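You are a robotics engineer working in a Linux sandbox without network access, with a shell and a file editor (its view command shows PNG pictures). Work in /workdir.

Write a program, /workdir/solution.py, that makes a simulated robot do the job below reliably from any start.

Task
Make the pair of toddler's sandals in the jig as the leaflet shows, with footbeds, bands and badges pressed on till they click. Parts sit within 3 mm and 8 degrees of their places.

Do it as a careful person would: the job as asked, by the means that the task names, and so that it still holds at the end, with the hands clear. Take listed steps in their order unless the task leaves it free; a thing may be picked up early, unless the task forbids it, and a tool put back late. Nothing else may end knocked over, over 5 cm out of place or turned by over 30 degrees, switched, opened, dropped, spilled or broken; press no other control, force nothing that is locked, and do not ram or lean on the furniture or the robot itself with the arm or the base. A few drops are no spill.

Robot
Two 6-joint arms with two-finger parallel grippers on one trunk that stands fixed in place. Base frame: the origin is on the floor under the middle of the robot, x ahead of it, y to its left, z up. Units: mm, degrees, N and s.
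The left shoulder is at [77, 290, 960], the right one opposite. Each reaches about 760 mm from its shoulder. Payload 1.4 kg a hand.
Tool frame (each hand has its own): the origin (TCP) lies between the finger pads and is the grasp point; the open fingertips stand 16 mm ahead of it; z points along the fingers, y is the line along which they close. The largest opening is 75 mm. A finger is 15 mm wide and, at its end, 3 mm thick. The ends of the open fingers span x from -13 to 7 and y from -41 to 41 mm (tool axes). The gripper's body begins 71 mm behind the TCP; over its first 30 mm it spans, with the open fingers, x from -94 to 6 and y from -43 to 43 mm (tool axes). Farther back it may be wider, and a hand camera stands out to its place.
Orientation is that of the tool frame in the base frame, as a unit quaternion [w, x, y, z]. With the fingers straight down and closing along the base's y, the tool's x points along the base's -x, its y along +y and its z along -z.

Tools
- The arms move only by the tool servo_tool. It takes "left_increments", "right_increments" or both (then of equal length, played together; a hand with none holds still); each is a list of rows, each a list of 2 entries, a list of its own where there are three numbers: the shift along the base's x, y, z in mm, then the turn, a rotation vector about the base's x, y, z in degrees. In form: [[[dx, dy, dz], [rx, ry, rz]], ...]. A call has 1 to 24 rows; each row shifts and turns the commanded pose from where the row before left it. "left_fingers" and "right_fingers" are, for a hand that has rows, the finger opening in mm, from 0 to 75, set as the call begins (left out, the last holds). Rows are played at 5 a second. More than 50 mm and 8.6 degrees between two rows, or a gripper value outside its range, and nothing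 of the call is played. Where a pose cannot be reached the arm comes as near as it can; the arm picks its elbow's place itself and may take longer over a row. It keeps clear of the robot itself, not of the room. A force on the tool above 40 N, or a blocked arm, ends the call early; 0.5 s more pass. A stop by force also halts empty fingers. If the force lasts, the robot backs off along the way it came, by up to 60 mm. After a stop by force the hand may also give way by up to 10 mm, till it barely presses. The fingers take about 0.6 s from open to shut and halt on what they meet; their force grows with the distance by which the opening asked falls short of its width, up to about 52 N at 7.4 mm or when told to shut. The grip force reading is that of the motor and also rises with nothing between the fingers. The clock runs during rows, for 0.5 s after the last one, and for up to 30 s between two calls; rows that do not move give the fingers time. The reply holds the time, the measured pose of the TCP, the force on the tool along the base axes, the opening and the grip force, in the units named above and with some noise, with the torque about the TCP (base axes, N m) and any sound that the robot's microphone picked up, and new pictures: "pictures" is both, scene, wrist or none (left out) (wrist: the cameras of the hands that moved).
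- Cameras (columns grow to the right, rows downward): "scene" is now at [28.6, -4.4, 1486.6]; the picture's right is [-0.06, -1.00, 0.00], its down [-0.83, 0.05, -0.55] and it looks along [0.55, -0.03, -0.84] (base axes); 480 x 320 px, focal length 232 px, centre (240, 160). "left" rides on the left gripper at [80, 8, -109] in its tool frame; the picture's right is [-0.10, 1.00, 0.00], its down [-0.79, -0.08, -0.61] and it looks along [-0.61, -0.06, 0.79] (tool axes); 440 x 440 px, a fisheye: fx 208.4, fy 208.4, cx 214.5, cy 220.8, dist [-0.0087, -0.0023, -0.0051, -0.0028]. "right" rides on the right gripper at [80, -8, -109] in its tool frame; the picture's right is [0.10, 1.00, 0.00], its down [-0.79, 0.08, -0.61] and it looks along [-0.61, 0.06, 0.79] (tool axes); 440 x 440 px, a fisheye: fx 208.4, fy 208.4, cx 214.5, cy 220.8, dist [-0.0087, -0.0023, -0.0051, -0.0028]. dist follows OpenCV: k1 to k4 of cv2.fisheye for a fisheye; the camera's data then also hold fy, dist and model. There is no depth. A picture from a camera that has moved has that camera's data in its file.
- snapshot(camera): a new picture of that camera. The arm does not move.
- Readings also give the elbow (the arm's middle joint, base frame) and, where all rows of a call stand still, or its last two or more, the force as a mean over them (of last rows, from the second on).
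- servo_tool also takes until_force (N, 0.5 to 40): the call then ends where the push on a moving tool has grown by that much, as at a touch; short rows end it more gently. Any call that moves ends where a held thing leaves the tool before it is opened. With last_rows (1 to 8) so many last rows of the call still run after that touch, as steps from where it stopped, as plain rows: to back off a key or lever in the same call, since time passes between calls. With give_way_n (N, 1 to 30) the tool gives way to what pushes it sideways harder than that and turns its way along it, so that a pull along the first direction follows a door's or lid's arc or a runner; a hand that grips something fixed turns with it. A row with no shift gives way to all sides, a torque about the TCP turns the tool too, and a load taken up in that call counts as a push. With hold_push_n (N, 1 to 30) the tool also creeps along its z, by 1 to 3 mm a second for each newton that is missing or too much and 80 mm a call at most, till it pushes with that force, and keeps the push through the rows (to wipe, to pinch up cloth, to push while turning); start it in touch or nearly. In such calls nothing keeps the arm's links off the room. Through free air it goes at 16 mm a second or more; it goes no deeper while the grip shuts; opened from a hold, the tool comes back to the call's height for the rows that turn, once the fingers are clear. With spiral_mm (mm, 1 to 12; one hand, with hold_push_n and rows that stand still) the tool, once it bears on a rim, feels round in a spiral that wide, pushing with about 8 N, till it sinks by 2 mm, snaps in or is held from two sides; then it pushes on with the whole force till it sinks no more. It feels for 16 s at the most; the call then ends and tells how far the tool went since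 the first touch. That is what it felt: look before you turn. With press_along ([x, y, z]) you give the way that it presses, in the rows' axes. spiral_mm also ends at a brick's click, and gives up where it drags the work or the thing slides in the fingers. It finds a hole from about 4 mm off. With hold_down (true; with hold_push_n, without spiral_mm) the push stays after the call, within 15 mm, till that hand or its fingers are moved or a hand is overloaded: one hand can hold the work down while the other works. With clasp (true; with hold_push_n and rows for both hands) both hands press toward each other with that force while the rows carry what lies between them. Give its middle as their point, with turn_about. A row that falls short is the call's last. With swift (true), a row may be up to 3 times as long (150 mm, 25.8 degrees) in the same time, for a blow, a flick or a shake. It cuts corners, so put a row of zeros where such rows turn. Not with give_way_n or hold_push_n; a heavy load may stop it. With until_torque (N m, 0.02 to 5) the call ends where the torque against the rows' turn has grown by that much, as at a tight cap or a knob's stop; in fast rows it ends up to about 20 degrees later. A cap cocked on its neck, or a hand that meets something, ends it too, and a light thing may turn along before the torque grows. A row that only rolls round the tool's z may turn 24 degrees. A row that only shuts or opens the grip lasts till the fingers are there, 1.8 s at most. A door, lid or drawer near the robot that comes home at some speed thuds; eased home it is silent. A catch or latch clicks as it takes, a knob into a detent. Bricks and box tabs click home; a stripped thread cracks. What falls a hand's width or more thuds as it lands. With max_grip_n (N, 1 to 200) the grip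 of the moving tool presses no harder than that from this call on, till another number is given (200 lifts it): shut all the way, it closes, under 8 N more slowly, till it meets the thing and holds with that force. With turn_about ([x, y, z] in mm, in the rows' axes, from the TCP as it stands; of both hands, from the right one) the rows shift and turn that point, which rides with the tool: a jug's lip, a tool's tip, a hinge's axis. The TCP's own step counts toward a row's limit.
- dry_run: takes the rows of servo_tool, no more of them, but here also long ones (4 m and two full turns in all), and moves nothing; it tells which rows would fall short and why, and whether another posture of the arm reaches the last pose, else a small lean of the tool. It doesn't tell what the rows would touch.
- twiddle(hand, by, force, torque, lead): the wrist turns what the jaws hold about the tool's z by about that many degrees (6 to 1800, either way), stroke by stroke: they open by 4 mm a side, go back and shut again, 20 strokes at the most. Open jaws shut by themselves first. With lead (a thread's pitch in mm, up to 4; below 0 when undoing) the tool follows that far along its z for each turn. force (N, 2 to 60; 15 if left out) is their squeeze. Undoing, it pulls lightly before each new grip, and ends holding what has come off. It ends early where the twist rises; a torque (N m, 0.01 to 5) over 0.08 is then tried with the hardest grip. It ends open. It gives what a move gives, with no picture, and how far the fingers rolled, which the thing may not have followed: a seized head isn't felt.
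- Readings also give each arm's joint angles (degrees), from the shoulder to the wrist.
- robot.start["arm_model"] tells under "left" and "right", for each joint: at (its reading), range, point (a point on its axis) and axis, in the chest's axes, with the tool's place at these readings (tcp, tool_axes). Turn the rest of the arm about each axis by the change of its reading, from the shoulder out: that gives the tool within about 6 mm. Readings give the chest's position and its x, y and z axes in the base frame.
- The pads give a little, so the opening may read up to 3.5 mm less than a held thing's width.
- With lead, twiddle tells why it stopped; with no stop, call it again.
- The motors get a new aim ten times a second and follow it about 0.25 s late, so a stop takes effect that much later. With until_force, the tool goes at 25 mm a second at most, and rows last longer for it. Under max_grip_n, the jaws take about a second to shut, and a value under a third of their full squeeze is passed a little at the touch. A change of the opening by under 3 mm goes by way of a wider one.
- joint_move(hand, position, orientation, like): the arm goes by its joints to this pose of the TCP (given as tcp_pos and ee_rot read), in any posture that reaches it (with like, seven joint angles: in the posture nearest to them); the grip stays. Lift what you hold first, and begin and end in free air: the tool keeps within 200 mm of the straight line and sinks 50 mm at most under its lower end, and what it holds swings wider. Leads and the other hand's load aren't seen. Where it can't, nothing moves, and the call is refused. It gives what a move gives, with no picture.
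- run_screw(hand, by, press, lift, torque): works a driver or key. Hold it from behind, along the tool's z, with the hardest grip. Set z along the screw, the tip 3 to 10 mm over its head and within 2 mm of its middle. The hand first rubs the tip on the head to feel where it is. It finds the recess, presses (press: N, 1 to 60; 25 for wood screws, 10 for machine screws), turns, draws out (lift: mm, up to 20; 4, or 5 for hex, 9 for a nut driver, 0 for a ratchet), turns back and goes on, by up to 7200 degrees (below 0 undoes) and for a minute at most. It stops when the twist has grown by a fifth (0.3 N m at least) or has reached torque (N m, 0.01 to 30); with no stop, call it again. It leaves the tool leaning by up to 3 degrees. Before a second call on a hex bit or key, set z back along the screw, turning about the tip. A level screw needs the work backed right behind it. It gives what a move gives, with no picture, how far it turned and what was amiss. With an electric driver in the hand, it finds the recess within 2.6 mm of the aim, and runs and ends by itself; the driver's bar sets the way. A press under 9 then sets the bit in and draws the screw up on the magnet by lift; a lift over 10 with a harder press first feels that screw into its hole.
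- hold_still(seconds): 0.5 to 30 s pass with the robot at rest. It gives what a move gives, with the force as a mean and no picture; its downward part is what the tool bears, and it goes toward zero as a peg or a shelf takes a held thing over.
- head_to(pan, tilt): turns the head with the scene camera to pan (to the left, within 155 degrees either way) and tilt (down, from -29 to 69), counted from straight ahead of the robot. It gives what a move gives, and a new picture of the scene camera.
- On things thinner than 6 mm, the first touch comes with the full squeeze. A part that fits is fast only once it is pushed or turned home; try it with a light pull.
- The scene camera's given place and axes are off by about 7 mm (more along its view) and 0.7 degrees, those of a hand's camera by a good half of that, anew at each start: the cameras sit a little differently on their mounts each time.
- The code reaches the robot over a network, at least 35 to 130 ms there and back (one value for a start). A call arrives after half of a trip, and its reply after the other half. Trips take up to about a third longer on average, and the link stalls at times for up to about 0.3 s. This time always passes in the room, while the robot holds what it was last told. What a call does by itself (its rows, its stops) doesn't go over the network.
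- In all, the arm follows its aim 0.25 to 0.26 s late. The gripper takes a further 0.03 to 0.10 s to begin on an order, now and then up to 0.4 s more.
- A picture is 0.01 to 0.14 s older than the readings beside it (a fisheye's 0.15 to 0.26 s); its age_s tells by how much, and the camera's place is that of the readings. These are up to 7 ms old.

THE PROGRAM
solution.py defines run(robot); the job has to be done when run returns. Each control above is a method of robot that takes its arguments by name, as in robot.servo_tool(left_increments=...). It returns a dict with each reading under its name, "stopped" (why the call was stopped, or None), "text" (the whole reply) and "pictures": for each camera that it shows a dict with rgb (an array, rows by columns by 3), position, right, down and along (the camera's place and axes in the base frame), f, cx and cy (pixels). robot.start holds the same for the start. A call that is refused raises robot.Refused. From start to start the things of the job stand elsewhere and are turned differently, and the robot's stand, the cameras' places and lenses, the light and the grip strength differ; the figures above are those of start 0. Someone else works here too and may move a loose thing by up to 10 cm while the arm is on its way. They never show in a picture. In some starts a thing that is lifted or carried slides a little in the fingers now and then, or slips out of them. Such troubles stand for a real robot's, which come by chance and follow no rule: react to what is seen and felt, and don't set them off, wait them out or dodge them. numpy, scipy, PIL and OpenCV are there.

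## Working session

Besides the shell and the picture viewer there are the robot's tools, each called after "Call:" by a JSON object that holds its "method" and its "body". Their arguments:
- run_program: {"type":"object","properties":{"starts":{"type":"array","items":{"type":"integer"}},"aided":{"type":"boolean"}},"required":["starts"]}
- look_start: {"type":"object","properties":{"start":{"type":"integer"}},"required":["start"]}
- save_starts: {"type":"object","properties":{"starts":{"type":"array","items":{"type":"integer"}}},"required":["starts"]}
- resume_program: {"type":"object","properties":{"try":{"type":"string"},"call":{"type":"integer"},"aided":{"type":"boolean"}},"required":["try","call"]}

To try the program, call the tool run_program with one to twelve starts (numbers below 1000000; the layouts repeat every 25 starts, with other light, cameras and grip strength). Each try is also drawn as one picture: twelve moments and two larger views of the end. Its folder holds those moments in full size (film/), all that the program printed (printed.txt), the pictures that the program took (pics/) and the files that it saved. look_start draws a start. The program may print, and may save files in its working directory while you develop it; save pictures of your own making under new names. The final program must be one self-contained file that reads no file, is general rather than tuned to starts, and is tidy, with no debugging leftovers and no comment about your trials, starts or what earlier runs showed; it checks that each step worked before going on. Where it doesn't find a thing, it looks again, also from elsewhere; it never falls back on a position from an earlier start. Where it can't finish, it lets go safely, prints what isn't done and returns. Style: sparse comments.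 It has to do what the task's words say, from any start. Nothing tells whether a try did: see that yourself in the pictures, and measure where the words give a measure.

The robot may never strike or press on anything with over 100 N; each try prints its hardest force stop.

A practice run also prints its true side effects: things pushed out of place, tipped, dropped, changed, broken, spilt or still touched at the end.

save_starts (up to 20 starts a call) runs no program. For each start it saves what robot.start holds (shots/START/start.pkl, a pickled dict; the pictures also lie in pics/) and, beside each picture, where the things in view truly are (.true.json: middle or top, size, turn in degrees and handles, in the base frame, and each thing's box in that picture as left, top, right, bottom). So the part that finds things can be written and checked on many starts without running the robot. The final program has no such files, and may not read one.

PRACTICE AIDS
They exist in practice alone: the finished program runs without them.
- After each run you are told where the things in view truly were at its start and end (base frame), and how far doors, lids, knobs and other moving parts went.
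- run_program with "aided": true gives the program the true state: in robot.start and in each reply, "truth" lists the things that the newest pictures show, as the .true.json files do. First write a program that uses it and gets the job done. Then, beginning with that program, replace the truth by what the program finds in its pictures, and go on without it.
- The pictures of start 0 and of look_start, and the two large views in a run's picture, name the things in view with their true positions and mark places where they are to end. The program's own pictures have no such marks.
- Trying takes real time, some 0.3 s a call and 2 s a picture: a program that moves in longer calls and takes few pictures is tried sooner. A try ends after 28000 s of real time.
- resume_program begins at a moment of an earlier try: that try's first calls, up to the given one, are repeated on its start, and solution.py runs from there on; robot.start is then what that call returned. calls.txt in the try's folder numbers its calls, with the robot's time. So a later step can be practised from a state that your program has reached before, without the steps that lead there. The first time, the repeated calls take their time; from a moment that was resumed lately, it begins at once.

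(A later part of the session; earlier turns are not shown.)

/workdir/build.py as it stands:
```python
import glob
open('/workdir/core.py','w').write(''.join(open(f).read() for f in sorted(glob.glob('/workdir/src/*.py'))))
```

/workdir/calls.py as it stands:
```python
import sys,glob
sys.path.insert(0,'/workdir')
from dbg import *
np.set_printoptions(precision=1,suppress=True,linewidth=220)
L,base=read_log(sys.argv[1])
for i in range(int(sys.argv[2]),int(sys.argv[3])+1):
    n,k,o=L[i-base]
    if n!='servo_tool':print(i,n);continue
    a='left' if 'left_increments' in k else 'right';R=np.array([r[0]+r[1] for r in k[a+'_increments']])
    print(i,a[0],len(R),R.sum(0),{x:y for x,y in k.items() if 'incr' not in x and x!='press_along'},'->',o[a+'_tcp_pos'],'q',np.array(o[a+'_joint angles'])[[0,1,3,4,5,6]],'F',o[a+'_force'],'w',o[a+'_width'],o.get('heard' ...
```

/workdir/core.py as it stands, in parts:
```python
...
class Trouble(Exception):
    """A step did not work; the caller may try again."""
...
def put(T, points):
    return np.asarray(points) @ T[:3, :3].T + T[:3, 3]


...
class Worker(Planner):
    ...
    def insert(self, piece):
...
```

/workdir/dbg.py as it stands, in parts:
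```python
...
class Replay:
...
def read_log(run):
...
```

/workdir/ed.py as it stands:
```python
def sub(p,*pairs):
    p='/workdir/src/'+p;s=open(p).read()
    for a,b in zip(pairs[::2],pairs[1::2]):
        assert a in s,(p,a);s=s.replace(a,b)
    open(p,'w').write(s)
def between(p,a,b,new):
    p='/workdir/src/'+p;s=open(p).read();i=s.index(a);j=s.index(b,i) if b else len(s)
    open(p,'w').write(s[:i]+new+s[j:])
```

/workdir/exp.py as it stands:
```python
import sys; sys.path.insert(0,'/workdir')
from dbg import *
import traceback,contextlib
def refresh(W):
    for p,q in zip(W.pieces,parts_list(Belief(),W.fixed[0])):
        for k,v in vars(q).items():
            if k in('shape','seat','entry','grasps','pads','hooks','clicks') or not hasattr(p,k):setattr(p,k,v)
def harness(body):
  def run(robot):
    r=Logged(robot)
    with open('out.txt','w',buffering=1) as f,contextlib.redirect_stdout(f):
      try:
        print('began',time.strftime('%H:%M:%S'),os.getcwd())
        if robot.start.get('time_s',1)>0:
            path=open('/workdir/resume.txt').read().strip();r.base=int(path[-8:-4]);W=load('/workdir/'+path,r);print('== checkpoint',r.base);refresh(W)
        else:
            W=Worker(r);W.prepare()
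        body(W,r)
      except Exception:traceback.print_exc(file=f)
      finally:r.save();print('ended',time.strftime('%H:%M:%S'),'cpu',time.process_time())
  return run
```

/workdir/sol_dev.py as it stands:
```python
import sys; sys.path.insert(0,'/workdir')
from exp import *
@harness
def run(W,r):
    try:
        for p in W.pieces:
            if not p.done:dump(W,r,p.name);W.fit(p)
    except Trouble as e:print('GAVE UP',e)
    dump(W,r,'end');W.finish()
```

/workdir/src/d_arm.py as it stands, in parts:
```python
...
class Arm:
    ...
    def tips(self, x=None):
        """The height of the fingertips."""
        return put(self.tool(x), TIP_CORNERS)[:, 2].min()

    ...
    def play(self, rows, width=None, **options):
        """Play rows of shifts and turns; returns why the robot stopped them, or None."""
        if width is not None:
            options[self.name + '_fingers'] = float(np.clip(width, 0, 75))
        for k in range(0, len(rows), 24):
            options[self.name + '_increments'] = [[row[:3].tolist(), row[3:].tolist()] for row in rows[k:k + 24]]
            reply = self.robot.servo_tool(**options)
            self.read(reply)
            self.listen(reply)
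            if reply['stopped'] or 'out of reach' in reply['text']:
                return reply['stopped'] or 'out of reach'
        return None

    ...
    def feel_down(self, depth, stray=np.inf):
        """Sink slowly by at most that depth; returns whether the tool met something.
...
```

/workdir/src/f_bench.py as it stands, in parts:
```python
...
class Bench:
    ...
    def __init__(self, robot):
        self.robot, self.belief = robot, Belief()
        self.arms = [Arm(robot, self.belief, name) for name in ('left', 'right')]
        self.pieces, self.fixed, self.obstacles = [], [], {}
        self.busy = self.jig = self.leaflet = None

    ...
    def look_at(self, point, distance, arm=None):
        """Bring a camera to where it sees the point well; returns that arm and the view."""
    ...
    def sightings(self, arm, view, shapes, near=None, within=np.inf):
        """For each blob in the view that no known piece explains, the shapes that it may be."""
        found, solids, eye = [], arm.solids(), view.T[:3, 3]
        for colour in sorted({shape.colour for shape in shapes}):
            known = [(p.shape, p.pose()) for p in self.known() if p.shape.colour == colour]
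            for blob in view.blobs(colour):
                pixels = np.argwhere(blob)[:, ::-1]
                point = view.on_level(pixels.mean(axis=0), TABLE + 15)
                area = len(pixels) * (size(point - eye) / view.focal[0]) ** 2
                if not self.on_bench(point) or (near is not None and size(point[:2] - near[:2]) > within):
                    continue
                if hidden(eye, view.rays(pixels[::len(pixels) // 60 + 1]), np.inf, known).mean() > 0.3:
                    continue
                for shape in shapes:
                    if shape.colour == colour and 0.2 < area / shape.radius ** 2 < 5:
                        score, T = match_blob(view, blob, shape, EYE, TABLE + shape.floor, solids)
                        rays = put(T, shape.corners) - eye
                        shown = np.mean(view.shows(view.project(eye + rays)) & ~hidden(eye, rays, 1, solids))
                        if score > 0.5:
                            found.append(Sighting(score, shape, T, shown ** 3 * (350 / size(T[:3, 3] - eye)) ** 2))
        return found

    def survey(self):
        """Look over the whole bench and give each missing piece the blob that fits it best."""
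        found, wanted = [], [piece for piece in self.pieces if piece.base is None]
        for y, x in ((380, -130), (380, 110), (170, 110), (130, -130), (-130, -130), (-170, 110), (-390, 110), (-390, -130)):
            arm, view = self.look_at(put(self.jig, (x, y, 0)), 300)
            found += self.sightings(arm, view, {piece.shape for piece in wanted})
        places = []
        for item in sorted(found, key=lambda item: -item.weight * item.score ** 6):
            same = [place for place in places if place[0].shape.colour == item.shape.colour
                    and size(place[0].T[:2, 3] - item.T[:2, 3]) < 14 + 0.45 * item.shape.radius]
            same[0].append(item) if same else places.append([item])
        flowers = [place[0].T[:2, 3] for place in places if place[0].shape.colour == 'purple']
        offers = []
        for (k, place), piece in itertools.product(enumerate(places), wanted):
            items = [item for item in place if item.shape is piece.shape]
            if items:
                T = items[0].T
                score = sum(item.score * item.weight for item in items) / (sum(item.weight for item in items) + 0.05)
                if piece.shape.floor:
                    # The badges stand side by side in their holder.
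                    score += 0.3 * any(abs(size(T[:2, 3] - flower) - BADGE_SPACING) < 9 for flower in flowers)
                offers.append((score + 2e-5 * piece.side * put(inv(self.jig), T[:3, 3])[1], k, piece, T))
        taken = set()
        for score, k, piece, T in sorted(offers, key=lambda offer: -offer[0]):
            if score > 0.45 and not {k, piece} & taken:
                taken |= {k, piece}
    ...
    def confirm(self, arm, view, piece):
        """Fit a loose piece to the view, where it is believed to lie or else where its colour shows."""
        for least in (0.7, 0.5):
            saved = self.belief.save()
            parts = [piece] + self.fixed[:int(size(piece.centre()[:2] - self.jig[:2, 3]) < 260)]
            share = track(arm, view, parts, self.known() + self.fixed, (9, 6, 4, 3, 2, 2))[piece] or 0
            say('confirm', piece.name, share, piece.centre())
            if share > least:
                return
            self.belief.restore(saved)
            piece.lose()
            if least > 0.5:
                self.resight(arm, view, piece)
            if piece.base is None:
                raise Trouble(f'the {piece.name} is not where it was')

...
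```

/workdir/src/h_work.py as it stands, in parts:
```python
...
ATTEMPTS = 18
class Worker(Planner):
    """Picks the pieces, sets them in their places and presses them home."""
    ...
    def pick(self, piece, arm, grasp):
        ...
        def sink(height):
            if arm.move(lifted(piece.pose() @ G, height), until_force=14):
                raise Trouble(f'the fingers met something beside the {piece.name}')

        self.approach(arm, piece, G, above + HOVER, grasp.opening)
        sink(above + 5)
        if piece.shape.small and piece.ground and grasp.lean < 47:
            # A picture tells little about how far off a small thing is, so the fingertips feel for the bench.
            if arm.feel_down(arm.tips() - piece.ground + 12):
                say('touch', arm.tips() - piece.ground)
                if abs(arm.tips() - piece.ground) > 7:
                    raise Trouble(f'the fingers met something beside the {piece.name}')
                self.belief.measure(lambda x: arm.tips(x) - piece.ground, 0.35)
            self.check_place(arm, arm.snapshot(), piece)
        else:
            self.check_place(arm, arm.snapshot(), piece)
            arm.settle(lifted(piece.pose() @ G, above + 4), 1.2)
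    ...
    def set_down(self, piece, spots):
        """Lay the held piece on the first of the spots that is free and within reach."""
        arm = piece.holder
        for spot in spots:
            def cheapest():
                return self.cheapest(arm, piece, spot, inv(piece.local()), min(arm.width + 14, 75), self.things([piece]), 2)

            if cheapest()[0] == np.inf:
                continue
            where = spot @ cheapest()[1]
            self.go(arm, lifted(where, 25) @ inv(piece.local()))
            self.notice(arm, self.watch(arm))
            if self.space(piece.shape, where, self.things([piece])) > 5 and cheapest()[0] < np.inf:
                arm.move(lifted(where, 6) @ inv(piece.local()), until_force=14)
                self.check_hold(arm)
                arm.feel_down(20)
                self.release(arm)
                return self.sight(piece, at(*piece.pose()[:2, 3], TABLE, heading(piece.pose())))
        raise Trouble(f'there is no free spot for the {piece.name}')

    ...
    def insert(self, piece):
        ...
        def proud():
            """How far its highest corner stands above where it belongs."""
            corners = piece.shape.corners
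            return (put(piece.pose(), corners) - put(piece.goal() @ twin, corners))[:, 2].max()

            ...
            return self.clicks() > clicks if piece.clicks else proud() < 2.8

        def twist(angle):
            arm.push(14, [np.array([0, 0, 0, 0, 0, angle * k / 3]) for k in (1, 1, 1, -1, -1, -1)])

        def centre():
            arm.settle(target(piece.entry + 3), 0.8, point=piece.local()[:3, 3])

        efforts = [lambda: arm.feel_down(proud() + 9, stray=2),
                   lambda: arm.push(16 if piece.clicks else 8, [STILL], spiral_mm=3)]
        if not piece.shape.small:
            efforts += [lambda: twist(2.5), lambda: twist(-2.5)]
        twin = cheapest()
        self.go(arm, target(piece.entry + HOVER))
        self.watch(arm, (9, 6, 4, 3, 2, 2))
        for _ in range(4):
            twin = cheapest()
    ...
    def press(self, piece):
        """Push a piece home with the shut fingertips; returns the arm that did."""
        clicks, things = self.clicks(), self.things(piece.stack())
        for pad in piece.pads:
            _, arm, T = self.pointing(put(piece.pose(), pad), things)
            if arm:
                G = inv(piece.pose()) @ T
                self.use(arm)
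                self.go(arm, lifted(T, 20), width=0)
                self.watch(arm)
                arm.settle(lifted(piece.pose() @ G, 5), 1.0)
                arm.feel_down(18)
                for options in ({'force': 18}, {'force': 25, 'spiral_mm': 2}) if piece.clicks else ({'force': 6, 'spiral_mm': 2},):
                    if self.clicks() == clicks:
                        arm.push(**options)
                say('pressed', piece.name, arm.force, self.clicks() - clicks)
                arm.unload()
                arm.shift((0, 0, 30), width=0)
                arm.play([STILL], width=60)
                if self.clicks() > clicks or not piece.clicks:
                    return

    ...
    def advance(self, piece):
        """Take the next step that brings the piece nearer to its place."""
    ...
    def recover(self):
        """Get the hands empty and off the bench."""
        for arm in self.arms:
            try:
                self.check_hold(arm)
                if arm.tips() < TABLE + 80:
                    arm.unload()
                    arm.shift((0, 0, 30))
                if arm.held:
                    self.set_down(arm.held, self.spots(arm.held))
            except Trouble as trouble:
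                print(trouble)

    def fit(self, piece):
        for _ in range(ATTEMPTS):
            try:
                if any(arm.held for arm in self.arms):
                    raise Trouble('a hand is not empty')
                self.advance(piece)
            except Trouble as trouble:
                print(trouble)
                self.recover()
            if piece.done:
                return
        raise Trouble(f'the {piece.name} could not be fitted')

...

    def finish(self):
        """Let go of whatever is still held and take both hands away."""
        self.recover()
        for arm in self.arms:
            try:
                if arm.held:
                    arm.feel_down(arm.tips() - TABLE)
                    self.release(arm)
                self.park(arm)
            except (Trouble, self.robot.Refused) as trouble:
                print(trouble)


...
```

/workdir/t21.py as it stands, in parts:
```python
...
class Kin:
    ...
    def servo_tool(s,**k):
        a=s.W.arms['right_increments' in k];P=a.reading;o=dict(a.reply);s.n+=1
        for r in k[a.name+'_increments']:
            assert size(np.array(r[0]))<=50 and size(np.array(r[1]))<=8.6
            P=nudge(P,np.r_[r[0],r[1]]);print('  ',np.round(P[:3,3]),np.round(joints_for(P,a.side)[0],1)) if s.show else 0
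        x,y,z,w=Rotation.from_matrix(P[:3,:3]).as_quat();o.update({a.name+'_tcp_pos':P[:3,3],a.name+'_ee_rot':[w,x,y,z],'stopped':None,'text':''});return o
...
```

```bash
cd /workdir && python3 calls.py 022_40 159 171 | cut -c1-230; python3 - <<'E'
import sys; sys.path.insert(0,'/workdir')
from dbg import *
# until_force descents: statistics of the second and later stops
for run in ('022_28','022_31','022_40','022_42','022_47'):
    L,b=read_log(run);seq=[];n=0;bad=[]
    for i,(nm,k,o) in enumerate(L):
        if nm=='servo_tool' and k.get('until_force') in(6,9,10,11,12):
            a='left' if 'left_increments' in k else 'right'
            if k['until_force']==6:n+=1
            if not o['stopped']:bad.append((i,k['until_force'],len(k[a+'_increments']),o[a+'_force'][2]))
    print(run,n,bad)
E
```

```text
159 r 22 [ 367.   286.7 -227.4   -0.    -5.7   14.4] {'right_fingers': 48.0} -> [587.3, -240.4, 801.4] q [ 6.2 62.  50.6 52.8 98.9 39.7] F [1.4, -0.6, 0.3] w 48.1  
160 snapshot
161 r 3 [ -0.1   3.3 -15.9   0.2  -0.2   3.3] {'until_force': 14} -> [587.7, -237.8, 785.5] q [ 6.5 63.1 52.3 49.7 98.5 37.5] F [-0.4, -0.4, 0.5] w 48.1  
162 r 22 [  0.    0.  -32.5   0.    0.    0. ] {'until_force': 6} -> [586.7, -238.0, 780.5] q [ 6.5 63.4 52.7 49.2 98.5 37.4] F [-4.4, -0.7, 0.9] w 48.1  stopped in row 4 (
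163 r 19 [  0.    0.  -27.5   0.    0.    0. ] {'until_force': 9} -> [587.1, -237.2, 760.6] q [ 6.6 65.1 54.  46.  98.5 37.4] F [2.4, -0.5, 7.8] w 48.1  
164 snapshot
165 r 3 [-0.2  0.7  9.9  0.2 -0.2  1. ] {} -> [586.0, -237.0, 763.0] q [ 6.6 64.1 55.5 45.2 98.3 36.8] F [4.7, 0.6, -1.4] w 48.1  
166 r 3 [0.9 0.4 7.5 0.  0.2 0.4] {} -> [588.0, -236.2, 771.8] q [ 6.6 63.9 53.8 46.8 97.8 36.1] F [3.4, 0.1, 0.0] w 48.1  
167 r 3 [-1.1 -0.4 -1.3 -0.1  0.2 -0.3] {} -> [588.3, -236.1, 773.1] q [ 6.6 64.1 53.1 47.5 97.9 36.2] F [-4.2, -0.8, 1.0] w 48.1  
168 r 3 [-1.4 -0.5 -2.6 -0.2  0.1 -0.2] {} -> [583.9, -237.3, 767.3] q [ 6.5 64.2 54.3 47.  97.9 36.2] F [4.3, 1.5, -1.1] w 48.1  
169 r 1 [0. 0. 0. 0. 0. 0.] {'right_fingers': 0.0} -> [583.9, -236.5, 767.4] q [ 6.6 64.  54.7 46.8 98.  36.4] F [3.7, 0.4, 0.6] w 28.9  
170 r 3 [ 0.  0. 22.  0.  0.  0.] {} -> [586.0, -236.5, 791.0] q [ 6.6 62.6 51.8 50.7 98.  36.4] F [-1.6, 0.3, -0.8] w 28.9  
171 r 14 [-65.4 135.1  25.3  -1.3   0.4  26.9] {} -> [519.7, -101.7, 815.3] q [23.3 53.  64.6 47.3 96.8 26.6] F [3.6, 1.7, -0.4] w 28.9  
022_28 25 []
022_31 25 []
022_40 28 [(163, 9, 19, 7.8)]
022_42 26 []
022_47 29 []
```

```bash
cd /workdir && python3 - <<'E'
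from ed import *
sub('h_work.py',"arm.tips() - piece.ground + 12","arm.tips() - piece.ground + 24","arm.feel_down(20)","arm.feel_down(32)","arm.feel_down(18)","arm.feel_down(28)","proud() + 9, stray","proud() + 18, stray")
between('h_work.py',"    def fit(self","    def finish",'''    def persist(self, step, *details):
        """Take a step till it returns something true, getting clear after each trouble."""
        for _ in range(ATTEMPTS):
            try:
                if any(arm.held for arm in self.arms):
                    raise Trouble('a hand is not empty')
                if step(*details):
                    return
            except Trouble as trouble:
                print(trouble)
                self.recover()
        raise Trouble('that step keeps failing')

    def fit(self, piece):
        self.persist(lambda: self.advance(piece) or piece.done)

    def prepare(self):
        steps = [functools.partial(self.park, arm) for arm in self.arms] + [self.find_jig]
        steps += [functools.partial(step, arm) for step in (self.park, self.calibrate) for arm in self.arms[::-1]]
        for step in steps + [self.survey]:
            self.persist(lambda: step() or True)

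''')
sub('h_work.py',"except (Trouble, self.robot.Refused) as trouble:","except Trouble as trouble:")
sub('d_arm.py',"""            reply = self.robot.servo_tool(**options)
""","""            try:
                reply = self.robot.servo_tool(**options)
            except self.robot.Refused as refusal:
                raise Trouble(f'the {self.name} arm refused a move: {refusal}') from None
""")
sub('f_bench.py',"""        for y, x in ((380, -130)""","""        dx, dy, distance = next(self.vantages)
        for y, x in ((380, -130)""","self.look_at(put(self.jig, (x, y, 0)), 300)","self.look_at(put(self.jig, (x + dx, y + dy, 0)), distance)",
"        self.busy = self.jig","        self.vantages = itertools.cycle(((0, 0, 300), (40, -70, 260), (-30, 60, 240)))\n        self.busy = self.jig",
"for least in (0.7, 0.5):","for least in (0.55 if piece.shape.small else 0.7, 0.45):","if least > 0.5:","if least > 0.45:",
"if score > 0.5:\n                            found","if score > 0.4:\n                            found",
"score = sum(item.score * item.weight for item in items) / (sum(item.weight for item in items) + 0.05)",
"weights = np.array([item.weight * item.score ** 4 for item in items])\n                score = weights @ [item.score for item in items] / (weights.sum() + 0.02)")
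E
python3 build.py && cp sol_dev.py solution.py && timeout 300 python3 - <<'E' 2>&1 | tail -20
import sys; sys.path.insert(0,'/workdir')
from dbg import *
L,b=read_log('022_45');L=L[:4]+[L[1]]+L[4:]
W=Worker(Replay(L))
try:W.prepare()
except EOFError:pass
E
```

```text
  File "/workdir/core.py", line 1690, in persist
    if step(*details):
       ~~~~^^^^^^^^^^
  File "/workdir/core.py", line 1704, in <lambda>
    self.persist(lambda: step() or True)
                         ~~~~^^
  File "/workdir/core.py", line 1081, in calibrate
    self.go(arm, next(T for T in ranked if arm.reaches(T, 10)))
    ~~~~~~~^^^^^^^^^^^^^^^^^^^^^^^^^^^^^^^^^^^^^^^^^^^^^^^^^^^^
  File "/workdir/core.py", line 1018, in go
    arm.travel(T, rise, lambda P: self.inside(put(P, points)) > 15, **options)
    ~~~~~~~~~~^^^^^^^^^^^^^^^^^^^^^^^^^^^^^^^^^^^^^^^^^^^^^^^^^^^^^^^^^^^^^^^^
  File "/workdir/core.py", line 832, in travel
    stopped = self.play([gap(A, B) for A, B in zip(path, path[1:])] + [STILL] * 2, **options)
  File "/workdir/core.py", line 774, in play
    reply = self.robot.servo_tool(**options)
  File "/workdir/dbg.py", line 55, in f
    assert s.L[s.i][0]==n,(s.i,n,s.L[s.i][0]);return s.L[s.i][2]
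           ^^^^^^^^^^^^^^
AssertionError: (11, 'servo_tool', 'snapshot')
```

```bash
cd /workdir; wc -l src/*.py; cat solution.py; ls runs | tail -20
```

```text
  154 src/a_geom.py
  205 src/b_models.py
  306 src/c_vision.py
  236 src/d_arm.py
   78 src/e_parts.py
  298 src/f_bench.py
  129 src/g_plan.py
  327 src/h_work.py
 1733 total
import sys; sys.path.insert(0,'/workdir')
from exp import *
@harness
def run(W,r):
    try:
        for p in W.pieces:
            if not p.done:dump(W,r,p.name);W.fit(p)
    except Trouble as e:print('GAVE UP',e)
    dump(W,r,'end');W.finish()
018_start4
019_start4
020_start4
021_start0
021_start1
021_start3
022_start25
022_start28
022_start29
022_start31
022_start37
022_start40
022_start42
022_start45
022_start46
022_start47
022_start48
022_start50
023_start100
023_start75
```

```bash
cd /workdir; python3 build.py; cat src/a_geom.py src/b_models.py
```

```text
"""Assemble a pair of toddler's sandals in the jig.

The world frame is fixed to the jig. One Kalman filter holds the errors of both
arms and the poses of all parts; it is fed with model edges found in the hand
cameras' pictures. Lengths are in mm, angles in degrees, poses are 4x4 matrices.
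"""
import collections
import copy
import functools
import itertools

import cv2
import numpy as np
from scipy import ndimage
from scipy.spatial import ConvexHull
from scipy.spatial.transform import Rotation

TABLE = 740.0
EYE = np.eye(4)
UP = np.array([0.0, 0.0, 1.0])


class Trouble(Exception):
    """A step did not work; the caller may try again."""


# ---------------------------------------------------------------- geometry

def pose(shift=(0, 0, 0), turn=(0, 0, 0)):
    T = np.eye(4)
    T[:3, :3] = cv2.Rodrigues(np.radians(np.array(turn, float)))[0]
    T[:3, 3] = shift
    return T


def at(x, y, z, yaw=0.0):
    return pose((x, y, z), (0, 0, yaw))


def from_axes(x, y, z, origin=(0, 0, 0)):
    u, _, v = np.linalg.svd(np.array([x, y, z], float).T)
    T = pose(origin)
    T[:3, :3] = u @ v
    return T


def inv(T):
    M = np.eye(4)
    M[:3, :3] = T[:3, :3].T
    M[:3, 3] = -T[:3, 3] @ T[:3, :3]
    return M


def put(T, points):
    return np.asarray(points) @ T[:3, :3].T + T[:3, 3]


def nudge(T, step):
    """Shift by step[:3] and turn about the own origin by step[3:], in the parent's axes."""
    M = pose(turn=step[3:]) @ T
    M[:3, 3] = T[:3, 3] + step[:3]
    return M


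def lifted(T, height):
    return at(0, 0, height) @ T


def gap(A, B):
    """The nudge that takes A to B."""
    turn = Rotation.from_matrix(B[:3, :3] @ A[:3, :3].T).as_rotvec()
    return np.r_[B[:3, 3] - A[:3, 3], np.degrees(turn)]


def size(v):
    return np.sqrt(np.sum(np.square(v), axis=-1))


def unit(v):
    return v / (size(v)[..., None] + 1e-12)


def dot(a, b):
    return np.sum(a * b, axis=-1)


def ramp(x, low, high):
    return np.clip((x - low) / (high - low), 0, 1)


def wrap(angle, period=360):
    return (angle + period / 2) % period - period / 2


def heading(T):
    return np.degrees(np.arctan2(T[1, 0], T[0, 0]))


def dragged(T, handle, centre, gyration, step):
    """Where a thing at T ends when a point of it is pulled a short way: it trails like a cart."""
    point, lever = put(T, handle), put(T, handle) - put(T, centre)
    turn = np.degrees(np.cross(lever, step)[2] / (dot(lever[:2], lever[:2]) + gyration ** 2))
    return at(*(point + step), turn) @ pose(-point) @ T


def hand_pose(point, yaw, lean, roll=0.0):
    """Fingers down, camera behind; lean tips the fingers forward about their closing axis."""
    return at(*point, yaw) @ pose(turn=(0, -lean, 0)) @ pose(turn=(roll, 0, 0)) @ pose(turn=(0, 180, 0))


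# ---------------------------------------------------------------- kinematics

JOINT_RANGE = np.array([[-148, 173], [-88, 118], [2, 175], [-88, 88], [2, 178], [-118, 118]])
LINK_MASS = np.array([1.4, 1.0, 0.45, 0.4, 0.8])
FLIP = pose(turn=(0, 180, 0))


def chain(q, side):
    """Frames of the six joints and of the tool; side is 1 (left) or -1 (right)."""
    links = (((60, 300 * side, 960), (0, 0, -side * q[0])), ((20, 0, 0), (0, q[1], 0)),
             ((0, 0, 264), (0, q[2] - 90, 0)), ((245, 0, 60), (0, q[3] - 90, 0)),
             ((0, 0, -74), (side * (q[4] - 90), 0, 0)), ((0, 0, 0), (0, 0, side * q[5])),
             ((-44, 0, -166.3), (0, 180, 0)))
    return list(itertools.accumulate((pose(*link) for link in links), np.matmul))


def joints_for(T, side):
    """Joint angles for a tool pose, and the distance from shoulder to wrist (516 at most)."""
    w = put(T, (-44, 0, -166.3)) - (60, 300 * side, 960)
    azimuth = np.arctan2(w[1], w[0])
    M = at(0, 0, 0, -np.degrees(azimuth)) @ T @ FLIP
    tilt, pitch = np.arcsin(np.clip(-M[1, 2], -1, 1)), np.arctan2(M[0, 2], M[2, 2])
    out, up = np.hypot(w[0], w[1]) - 20 + 74 * np.sin(pitch), w[2] + 74 * np.cos(pitch)
    span, fore = np.hypot(out, up), np.hypot(245, 60)
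    bend = np.arccos(np.clip((span ** 2 - 264 ** 2 - fore ** 2) / (2 * 264 * fore), -1, 1))
    q2 = np.arctan2(out, up) - np.arctan2(fore * np.sin(bend), 264 + fore * np.cos(bend))
    q3 = bend + np.arctan2(60, 245)
    q = [-side * azimuth, q2, q3, pitch - q2 - q3 + np.pi, side * tilt + np.pi / 2,
         side * np.arctan2(M[1, 0], M[1, 1])]
    return np.degrees(q), span


def joint_axes(frames, side):
    return np.array([sign * T[:3, k] for T, k, sign in zip(frames, (2, 1, 1, 1, 0, 2), (-side, 1, 1, 1, side, side))])


def weight_torques(q, side):
    frames = chain(q, side)
    p, axes = np.array([T[:3, 3] for T in frames]), joint_axes(frames, side)
    centres = np.vstack([(p[1:4] + p[2:5]) / 2, p[4], put(frames[6], (-40, 0, -100))])
    return np.array([0.0] + [-0.00981 * LINK_MASS[j - 1:] @ np.cross(axes[j], centres[j - 1:] - p[j])[:, 2]
                             for j in range(1, 6)])


# ---------------------------------------------------------------- shapes

CONTOUR, CREASE, MARK = range(3)


def circle(x, y, radius, count=28):
    a = np.arange(count) * 2 * np.pi / count
    return np.c_[x + radius * np.cos(a), y + radius * np.sin(a)]


def box(x, y, length, width):
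    return np.array([[-1, -1], [1, -1], [1, 1], [-1, 1]]) * (length / 2, width / 2) + (x, y)


def mirrored(outline, side):
    return outline if side > 0 else (outline * (1, -1))[::-1]


def outward(outline):
    along = unit(np.roll(outline, -1, axis=0) - outline)
    return np.c_[along[:, 1], -along[:, 0]]


def widened(outline, by):
    after = outward(outline)
    before = np.roll(after, 1, axis=0)
    return outline + by * (before + after) / (1 + dot(before, after))[:, None]


def spread(a, b, step):
    count = max(1, round(size(b - a) / step))
    return a + (b - a) * (np.arange(count)[:, None] + 0.5) / count


def edge_samples(a, b, face, other_face, role, step):
    """Rows of point, direction, the normals of the two faces that meet there, role and length."""
    points = spread(a, b, step)
    rest = np.r_[unit(b - a), face, other_face, role, size(b - a) / len(points)]
    return np.c_[points, np.tile(rest, (len(points), 1))]


def ring_samples(outline, z, face, role, step):
    corners = np.c_[outline, np.full(len(outline), z)]
    return [edge_samples(a, b, face, np.r_[n, 0], role, step)
            for a, b, n in zip(corners, np.roll(corners, -1, axis=0), outward(outline))]


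class Prism:
    """Counter-clockwise outlines (holes clockwise) drawn out from low to high along a frame's z."""
    GRID = 4

    def __init__(self, outlines, low, high, frame=EYE):
        self.outlines, self.frame = [np.array(o, float) for o in outlines], frame
        flat = np.vstack(self.outlines)
        self.low, self.high = np.r_[flat.min(axis=0), low], np.r_[flat.max(axis=0), high]
        self.corners = put(frame, [(*p, z) for p in flat for z in (low, high)])
        self.grid = np.zeros(np.int32((self.high - self.low)[1::-1] * self.GRID + 2), np.uint8)
        cv2.fillPoly(self.grid, [np.int32((o - self.low[:2]) * self.GRID * 16) for o in self.outlines], 1, shift=4)

    def samples(self, step, top_only=False):
        rows = []
        for outline in self.outlines:
            rows += ring_samples(outline, self.high[2], UP, CREASE if top_only else CONTOUR, step)
            if not top_only:
                rows += ring_samples(outline, self.low[2], -UP, CONTOUR, step)
                normals = np.c_[outward(outline), np.zeros(len(outline))]
                rows += [edge_samples(np.r_[p, self.low[2]], np.r_[p, self.high[2]], a, b, CONTOUR, step)
                         for p, a, b in zip(outline, np.roll(normals, 1, axis=0), normals)]
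        rows = np.vstack(rows)
        rows[:, :12] = (rows[:, :12].reshape(-1, 4, 3) @ self.frame[:3, :3].T).reshape(-1, 12)
        rows[:, :3] += self.frame[:3, 3]
        return rows

    def blocks(self, T, eye, rays, limit):
        """Which of the stretches eye + rays * (0..limit) pass through the prism of a thing at T."""
        M = inv(T @ self.frame)
        start, rays = put(M, eye), rays @ M[:3, :3].T + 1e-9
        a, b = (self.low - start) / rays, (self.high - start) / rays
        enter = np.maximum(np.minimum(a, b).max(axis=1), 0)
        leave = np.minimum(np.maximum(a, b).min(axis=1), limit)
        hit = enter < leave
        t = np.linspace(enter[hit], leave[hit], 20)[..., None]
        cell = np.int32((start[:2] + t * rays[hit, :2] - self.low[:2]) * self.GRID + 0.5)
        hit[hit] = self.grid[cell[..., 1], cell[..., 0]].any(axis=0)
        return hit


class Shape:
    """A solid made of prisms. Its origin is at its bottom, and its x points to the toes once assembled."""

    def __init__(self, colour, prisms, period=360, step=1.5, marks=(), top_only=False, floor=0.0):
        self.colour, self.prisms, self.period, self.floor = colour, prisms, period, floor
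        self.corners = np.vstack([p.corners for p in prisms])
        low, high = self.corners.min(axis=0), self.corners.max(axis=0)
        self.middle, self.height = (low + high) / 2, high[2]
        self.radius = size(self.corners - self.middle).max()
        self.small = self.radius < 30
        self.planes = np.unique(ConvexHull(self.corners).equations.round(3), axis=0)
        rows = [p.samples(step, top_only) for p in prisms]
        for mark in marks:
            rows += ring_samples(mark[::-1], self.height, UP, MARK, 1.5)
        self.samples = np.vstack(rows)

    def blocks(self, T, eye, rays, limit=np.inf):
        return np.any([p.blocks(T, eye, rays, limit) for p in self.prisms], axis=0)

    def distance(self, T, points):
        """Roughly how far the nearest of the points is from the hull."""
        return (put(inv(T), points) @ self.planes[:, :3].T + self.planes[:, 3]).max(axis=1).min()

    def twins(self):
        """The turns that leave the shape as it is."""
        return [at(0, 0, 0, yaw) for yaw in range(0, 360, self.period or 15)]


PLATE_HEIGHT, RIM_HEIGHT, SOLE_HEIGHT, BED_HEIGHT, POCKET, TAB = 12.0, 5.7, 18.0, 14.0, 7.0, 11.0
SEAT_X, SEAT_Y = 7.3, 62.1
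MODULE_X, SQUEAKER_X, CUSHION_X, LOW_X, HIGH_X = 29.8, -16.1, -62.0, 27.9, -16.1
FOOT = cv2.convexHull(np.float32(np.vstack(
    [circle(-65, 0, 28.05, 48), circle(27.9, 0.2, 38.8, 60), circle(54.6, -10.85, 25.15, 44)])))[:, 0].astype(float)
RIM = np.array([(-93.9, 0), (-91.3, -11.8), (-84.5, -21.3), (-74.8, -27.2), (-9, -39.95), (40.6, -39.85),
                (63.9, -35.1), (73.3, -29.2), (78.8, -21), (80.8, -11.5), (79.2, -1.3), (66.4, 18.2), (57.4, 27.6),
                (46.4, 35.4), (40.2, 37.9), (28.4, 40.1), (-8.6, 40.1), (-74.8, 27.1), (-84.5, 21.2), (-91.3, 11.7)])
POCKETS = [box(MODULE_X, 0, 23.5, 31.4), circle(SQUEAKER_X, 0, 8.65), circle(CUSHION_X, 0, 13.7)]
SLOTS = [box(x, side * y, 21, 4.8) for x, y in ((LOW_X, 30.95), (HIGH_X, 26.5)) for side in (1, -1)]
ACROSS = from_axes((0, 1, 0), (0, 0, 1), (1, 0, 0))
LENGTHWISE = from_axes((0, 0, 1), (1, 0, 0), (0, 1, 0))


def rounded(outline, height, bevel):
    return [Prism([outline], bevel, height - bevel), Prism([widened(outline, -bevel)], 0, height)]


def foot_shape(colour, height, marks, side):
    return Shape(colour, [Prism([mirrored(FOOT, side)], 0, height)], step=3, marks=marks, top_only=True)


def band_shape(colour, span, height, rise, marks=()):
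    def arch(half, top):
        a = np.linspace(0, 1, 12) ** 1.6 * np.pi / 2
        a = np.r_[a / 2, np.pi / 2 - a[-2::-1] / 2][::2]
        quarter = np.c_[half * np.abs(np.cos(a)) ** 0.615, height - rise + (rise - height + top) * np.sin(a) ** 0.615]
        return np.vstack([(half, TAB), quarter, (quarter * (-1, 1))[-2::-1], (-half, TAB)])
    profile = np.vstack([arch(span / 2, height), arch(span / 2 - 6, height - 5.3)[::-1]])
    tabs = [Prism([box(0, side * (span / 2 - 3.5), 20, 4)], 0, TAB) for side in (1, -1)]
    return Shape(colour, [Prism([profile], -14, 14, ACROSS)] + tabs, period=180, marks=marks)


def badge_shape(colour, lobes, notch):
    a = np.arange(6 * lobes) * np.pi / 3 / lobes
    reach = notch + (11 - notch) * np.abs(np.cos(a * lobes / 2)) ** (lobes < 6 and 1.5 or 0.8)
    outline = np.c_[np.sin(a), -np.cos(a)] * reach[:, None]
    layers = [Prism([outline * scale], low, high) for scale, low, high in ((0.85, 6, 8.5), (1, 8.5, 12.5), (0.8, 12.5, 15))]
    return Shape(colour, layers + [Prism([circle(0, 0, 3.5, 12)], 0, 6)], step=1, floor=11)


def rim_shape(side):
    return Shape('rim', [Prism([mirrored(widened(RIM, 6.25), side), mirrored(RIM, side)[::-1]], 0, RIM_HEIGHT)], step=3)


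def gripper_shape(width):
    back = np.array([(0, 17), (2.5, 16), (7, -2), (9.5, -20), (19, -38), (27, -48), (27, -60), (0, -60)])[::-1]
    blade = [(17, -6.5), (0, -20.5), (-27, -45), (-60, -80), (-60, 7), (17, 7)][::-1]
    prisms = [Prism([box(-40, 0, 108, 130)], -200, -48)]
    for side in (1, -1):
        prisms.append(Prism([mirrored((back + (width / 2, 0))[:, ::-1], side)[::-1, ::-1]], 2, 7.5, ACROSS))
        prisms.append(Prism([blade], side * (width / 2 + 1.5) - 1, side * (width / 2 + 1.5) + 1, LENGTHWISE))
    return prisms


def lattice(*spans):
    return np.array(list(itertools.product(*(np.linspace(*span) for span in spans))))


@functools.cache
def hand_points(width):
    """Points on the fingers, the gripper's body, the wrist and the camera, in the tool's frame."""
    rows = ((16.5, -9, 3), (8, -14, 5), (-2, -23, 7), (-14, -34, 9), (-26, -46, 13), (-38, -60, 19), (-50, -85, 27))
    finger = np.array([(x, width / 2 + y, z) for z, far, thick in rows for x, y in
                       [(x, 0) for x in np.linspace(far, 7, 5)] + [(7, thick), (0, thick), (far, 3)]])
    return np.vstack([finger, finger * (1, -1, 1), lattice((-94, 6, 6), (-45, 45, 5), (-100, -65, 2)),
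                      lattice((-80, -8, 3), (-38, 38, 3), (-200, -130, 3)), lattice((66, 96, 3), (-24, 24, 4), (-124, -96, 3)),
                      lattice((20, 50, 3), (-8, 8, 2), (-125, -110, 2))])


PLATE = Shape('wood', [Prism([box(0, 0, 216.7, 239.9)], 0.6, PLATE_HEIGHT - 0.6)], period=180, step=4)
NEXT_JOB = Shape('grey', [Prism([[(-190, -512), (-190, -900), (330, -900), (330, -680), (88, -524)]], 0, 30)], step=50)
HOLDER = Shape('grey', [Prism([box(0, 0, 31, 102)], 0, 16.5)])
LEAFLET = Shape('white', [Prism([[(0, -97), (265, 38), (265, 45), (0, 97)]], -210, 210, LENGTHWISE)], step=50)
MODULE = Shape('green', [Prism([box(0, 0, 21.6, 29.6)], 0.3, 15.7)], period=180, step=1)
SQUEAKER = Shape('yellow', rounded(circle(0, 0, 7.75), 16, 1.2), period=0, step=1)
CUSHION = Shape('red', rounded(circle(0, 0, 12.7, 36), 16, 1.6), period=0, step=1)

PINCH = np.array([-2.5, 0, 11.5])
TIP = 16.5
TIP_CORNERS = np.array([(-6, 0, 16.5), (4.5, 0, 16.5), (6.8, 0, 15.4)])
# The outline of a finger as its camera sees it, from the pad's far edge round the tip to its back.
FINGER = np.array([(-43.9, 1.98, -27), (-19.7, 0.37, 0), (-5.85, 0.41, 16.43), (4.38, 0.4, 16.27),
                   (6.55, 2.33, 15.31), (4.4, 6.74, -2), (7.34, 9.17, -20), (5.78, 18.71, -38)])
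MOUNT = {1: from_axes((-0.0974, 0.9952, 0.0002), (-0.7871, -0.0769, -0.6121), (-0.6091, -0.0598, 0.7908),
                      (80.11, 7.82, -108.79)),
         -1: from_axes((0.097, 0.9953, 0.0001), (-0.7871, 0.0768, -0.612), (-0.6092, 0.0593, 0.7908),
                       (80.07, -7.85, -110.04))}
```

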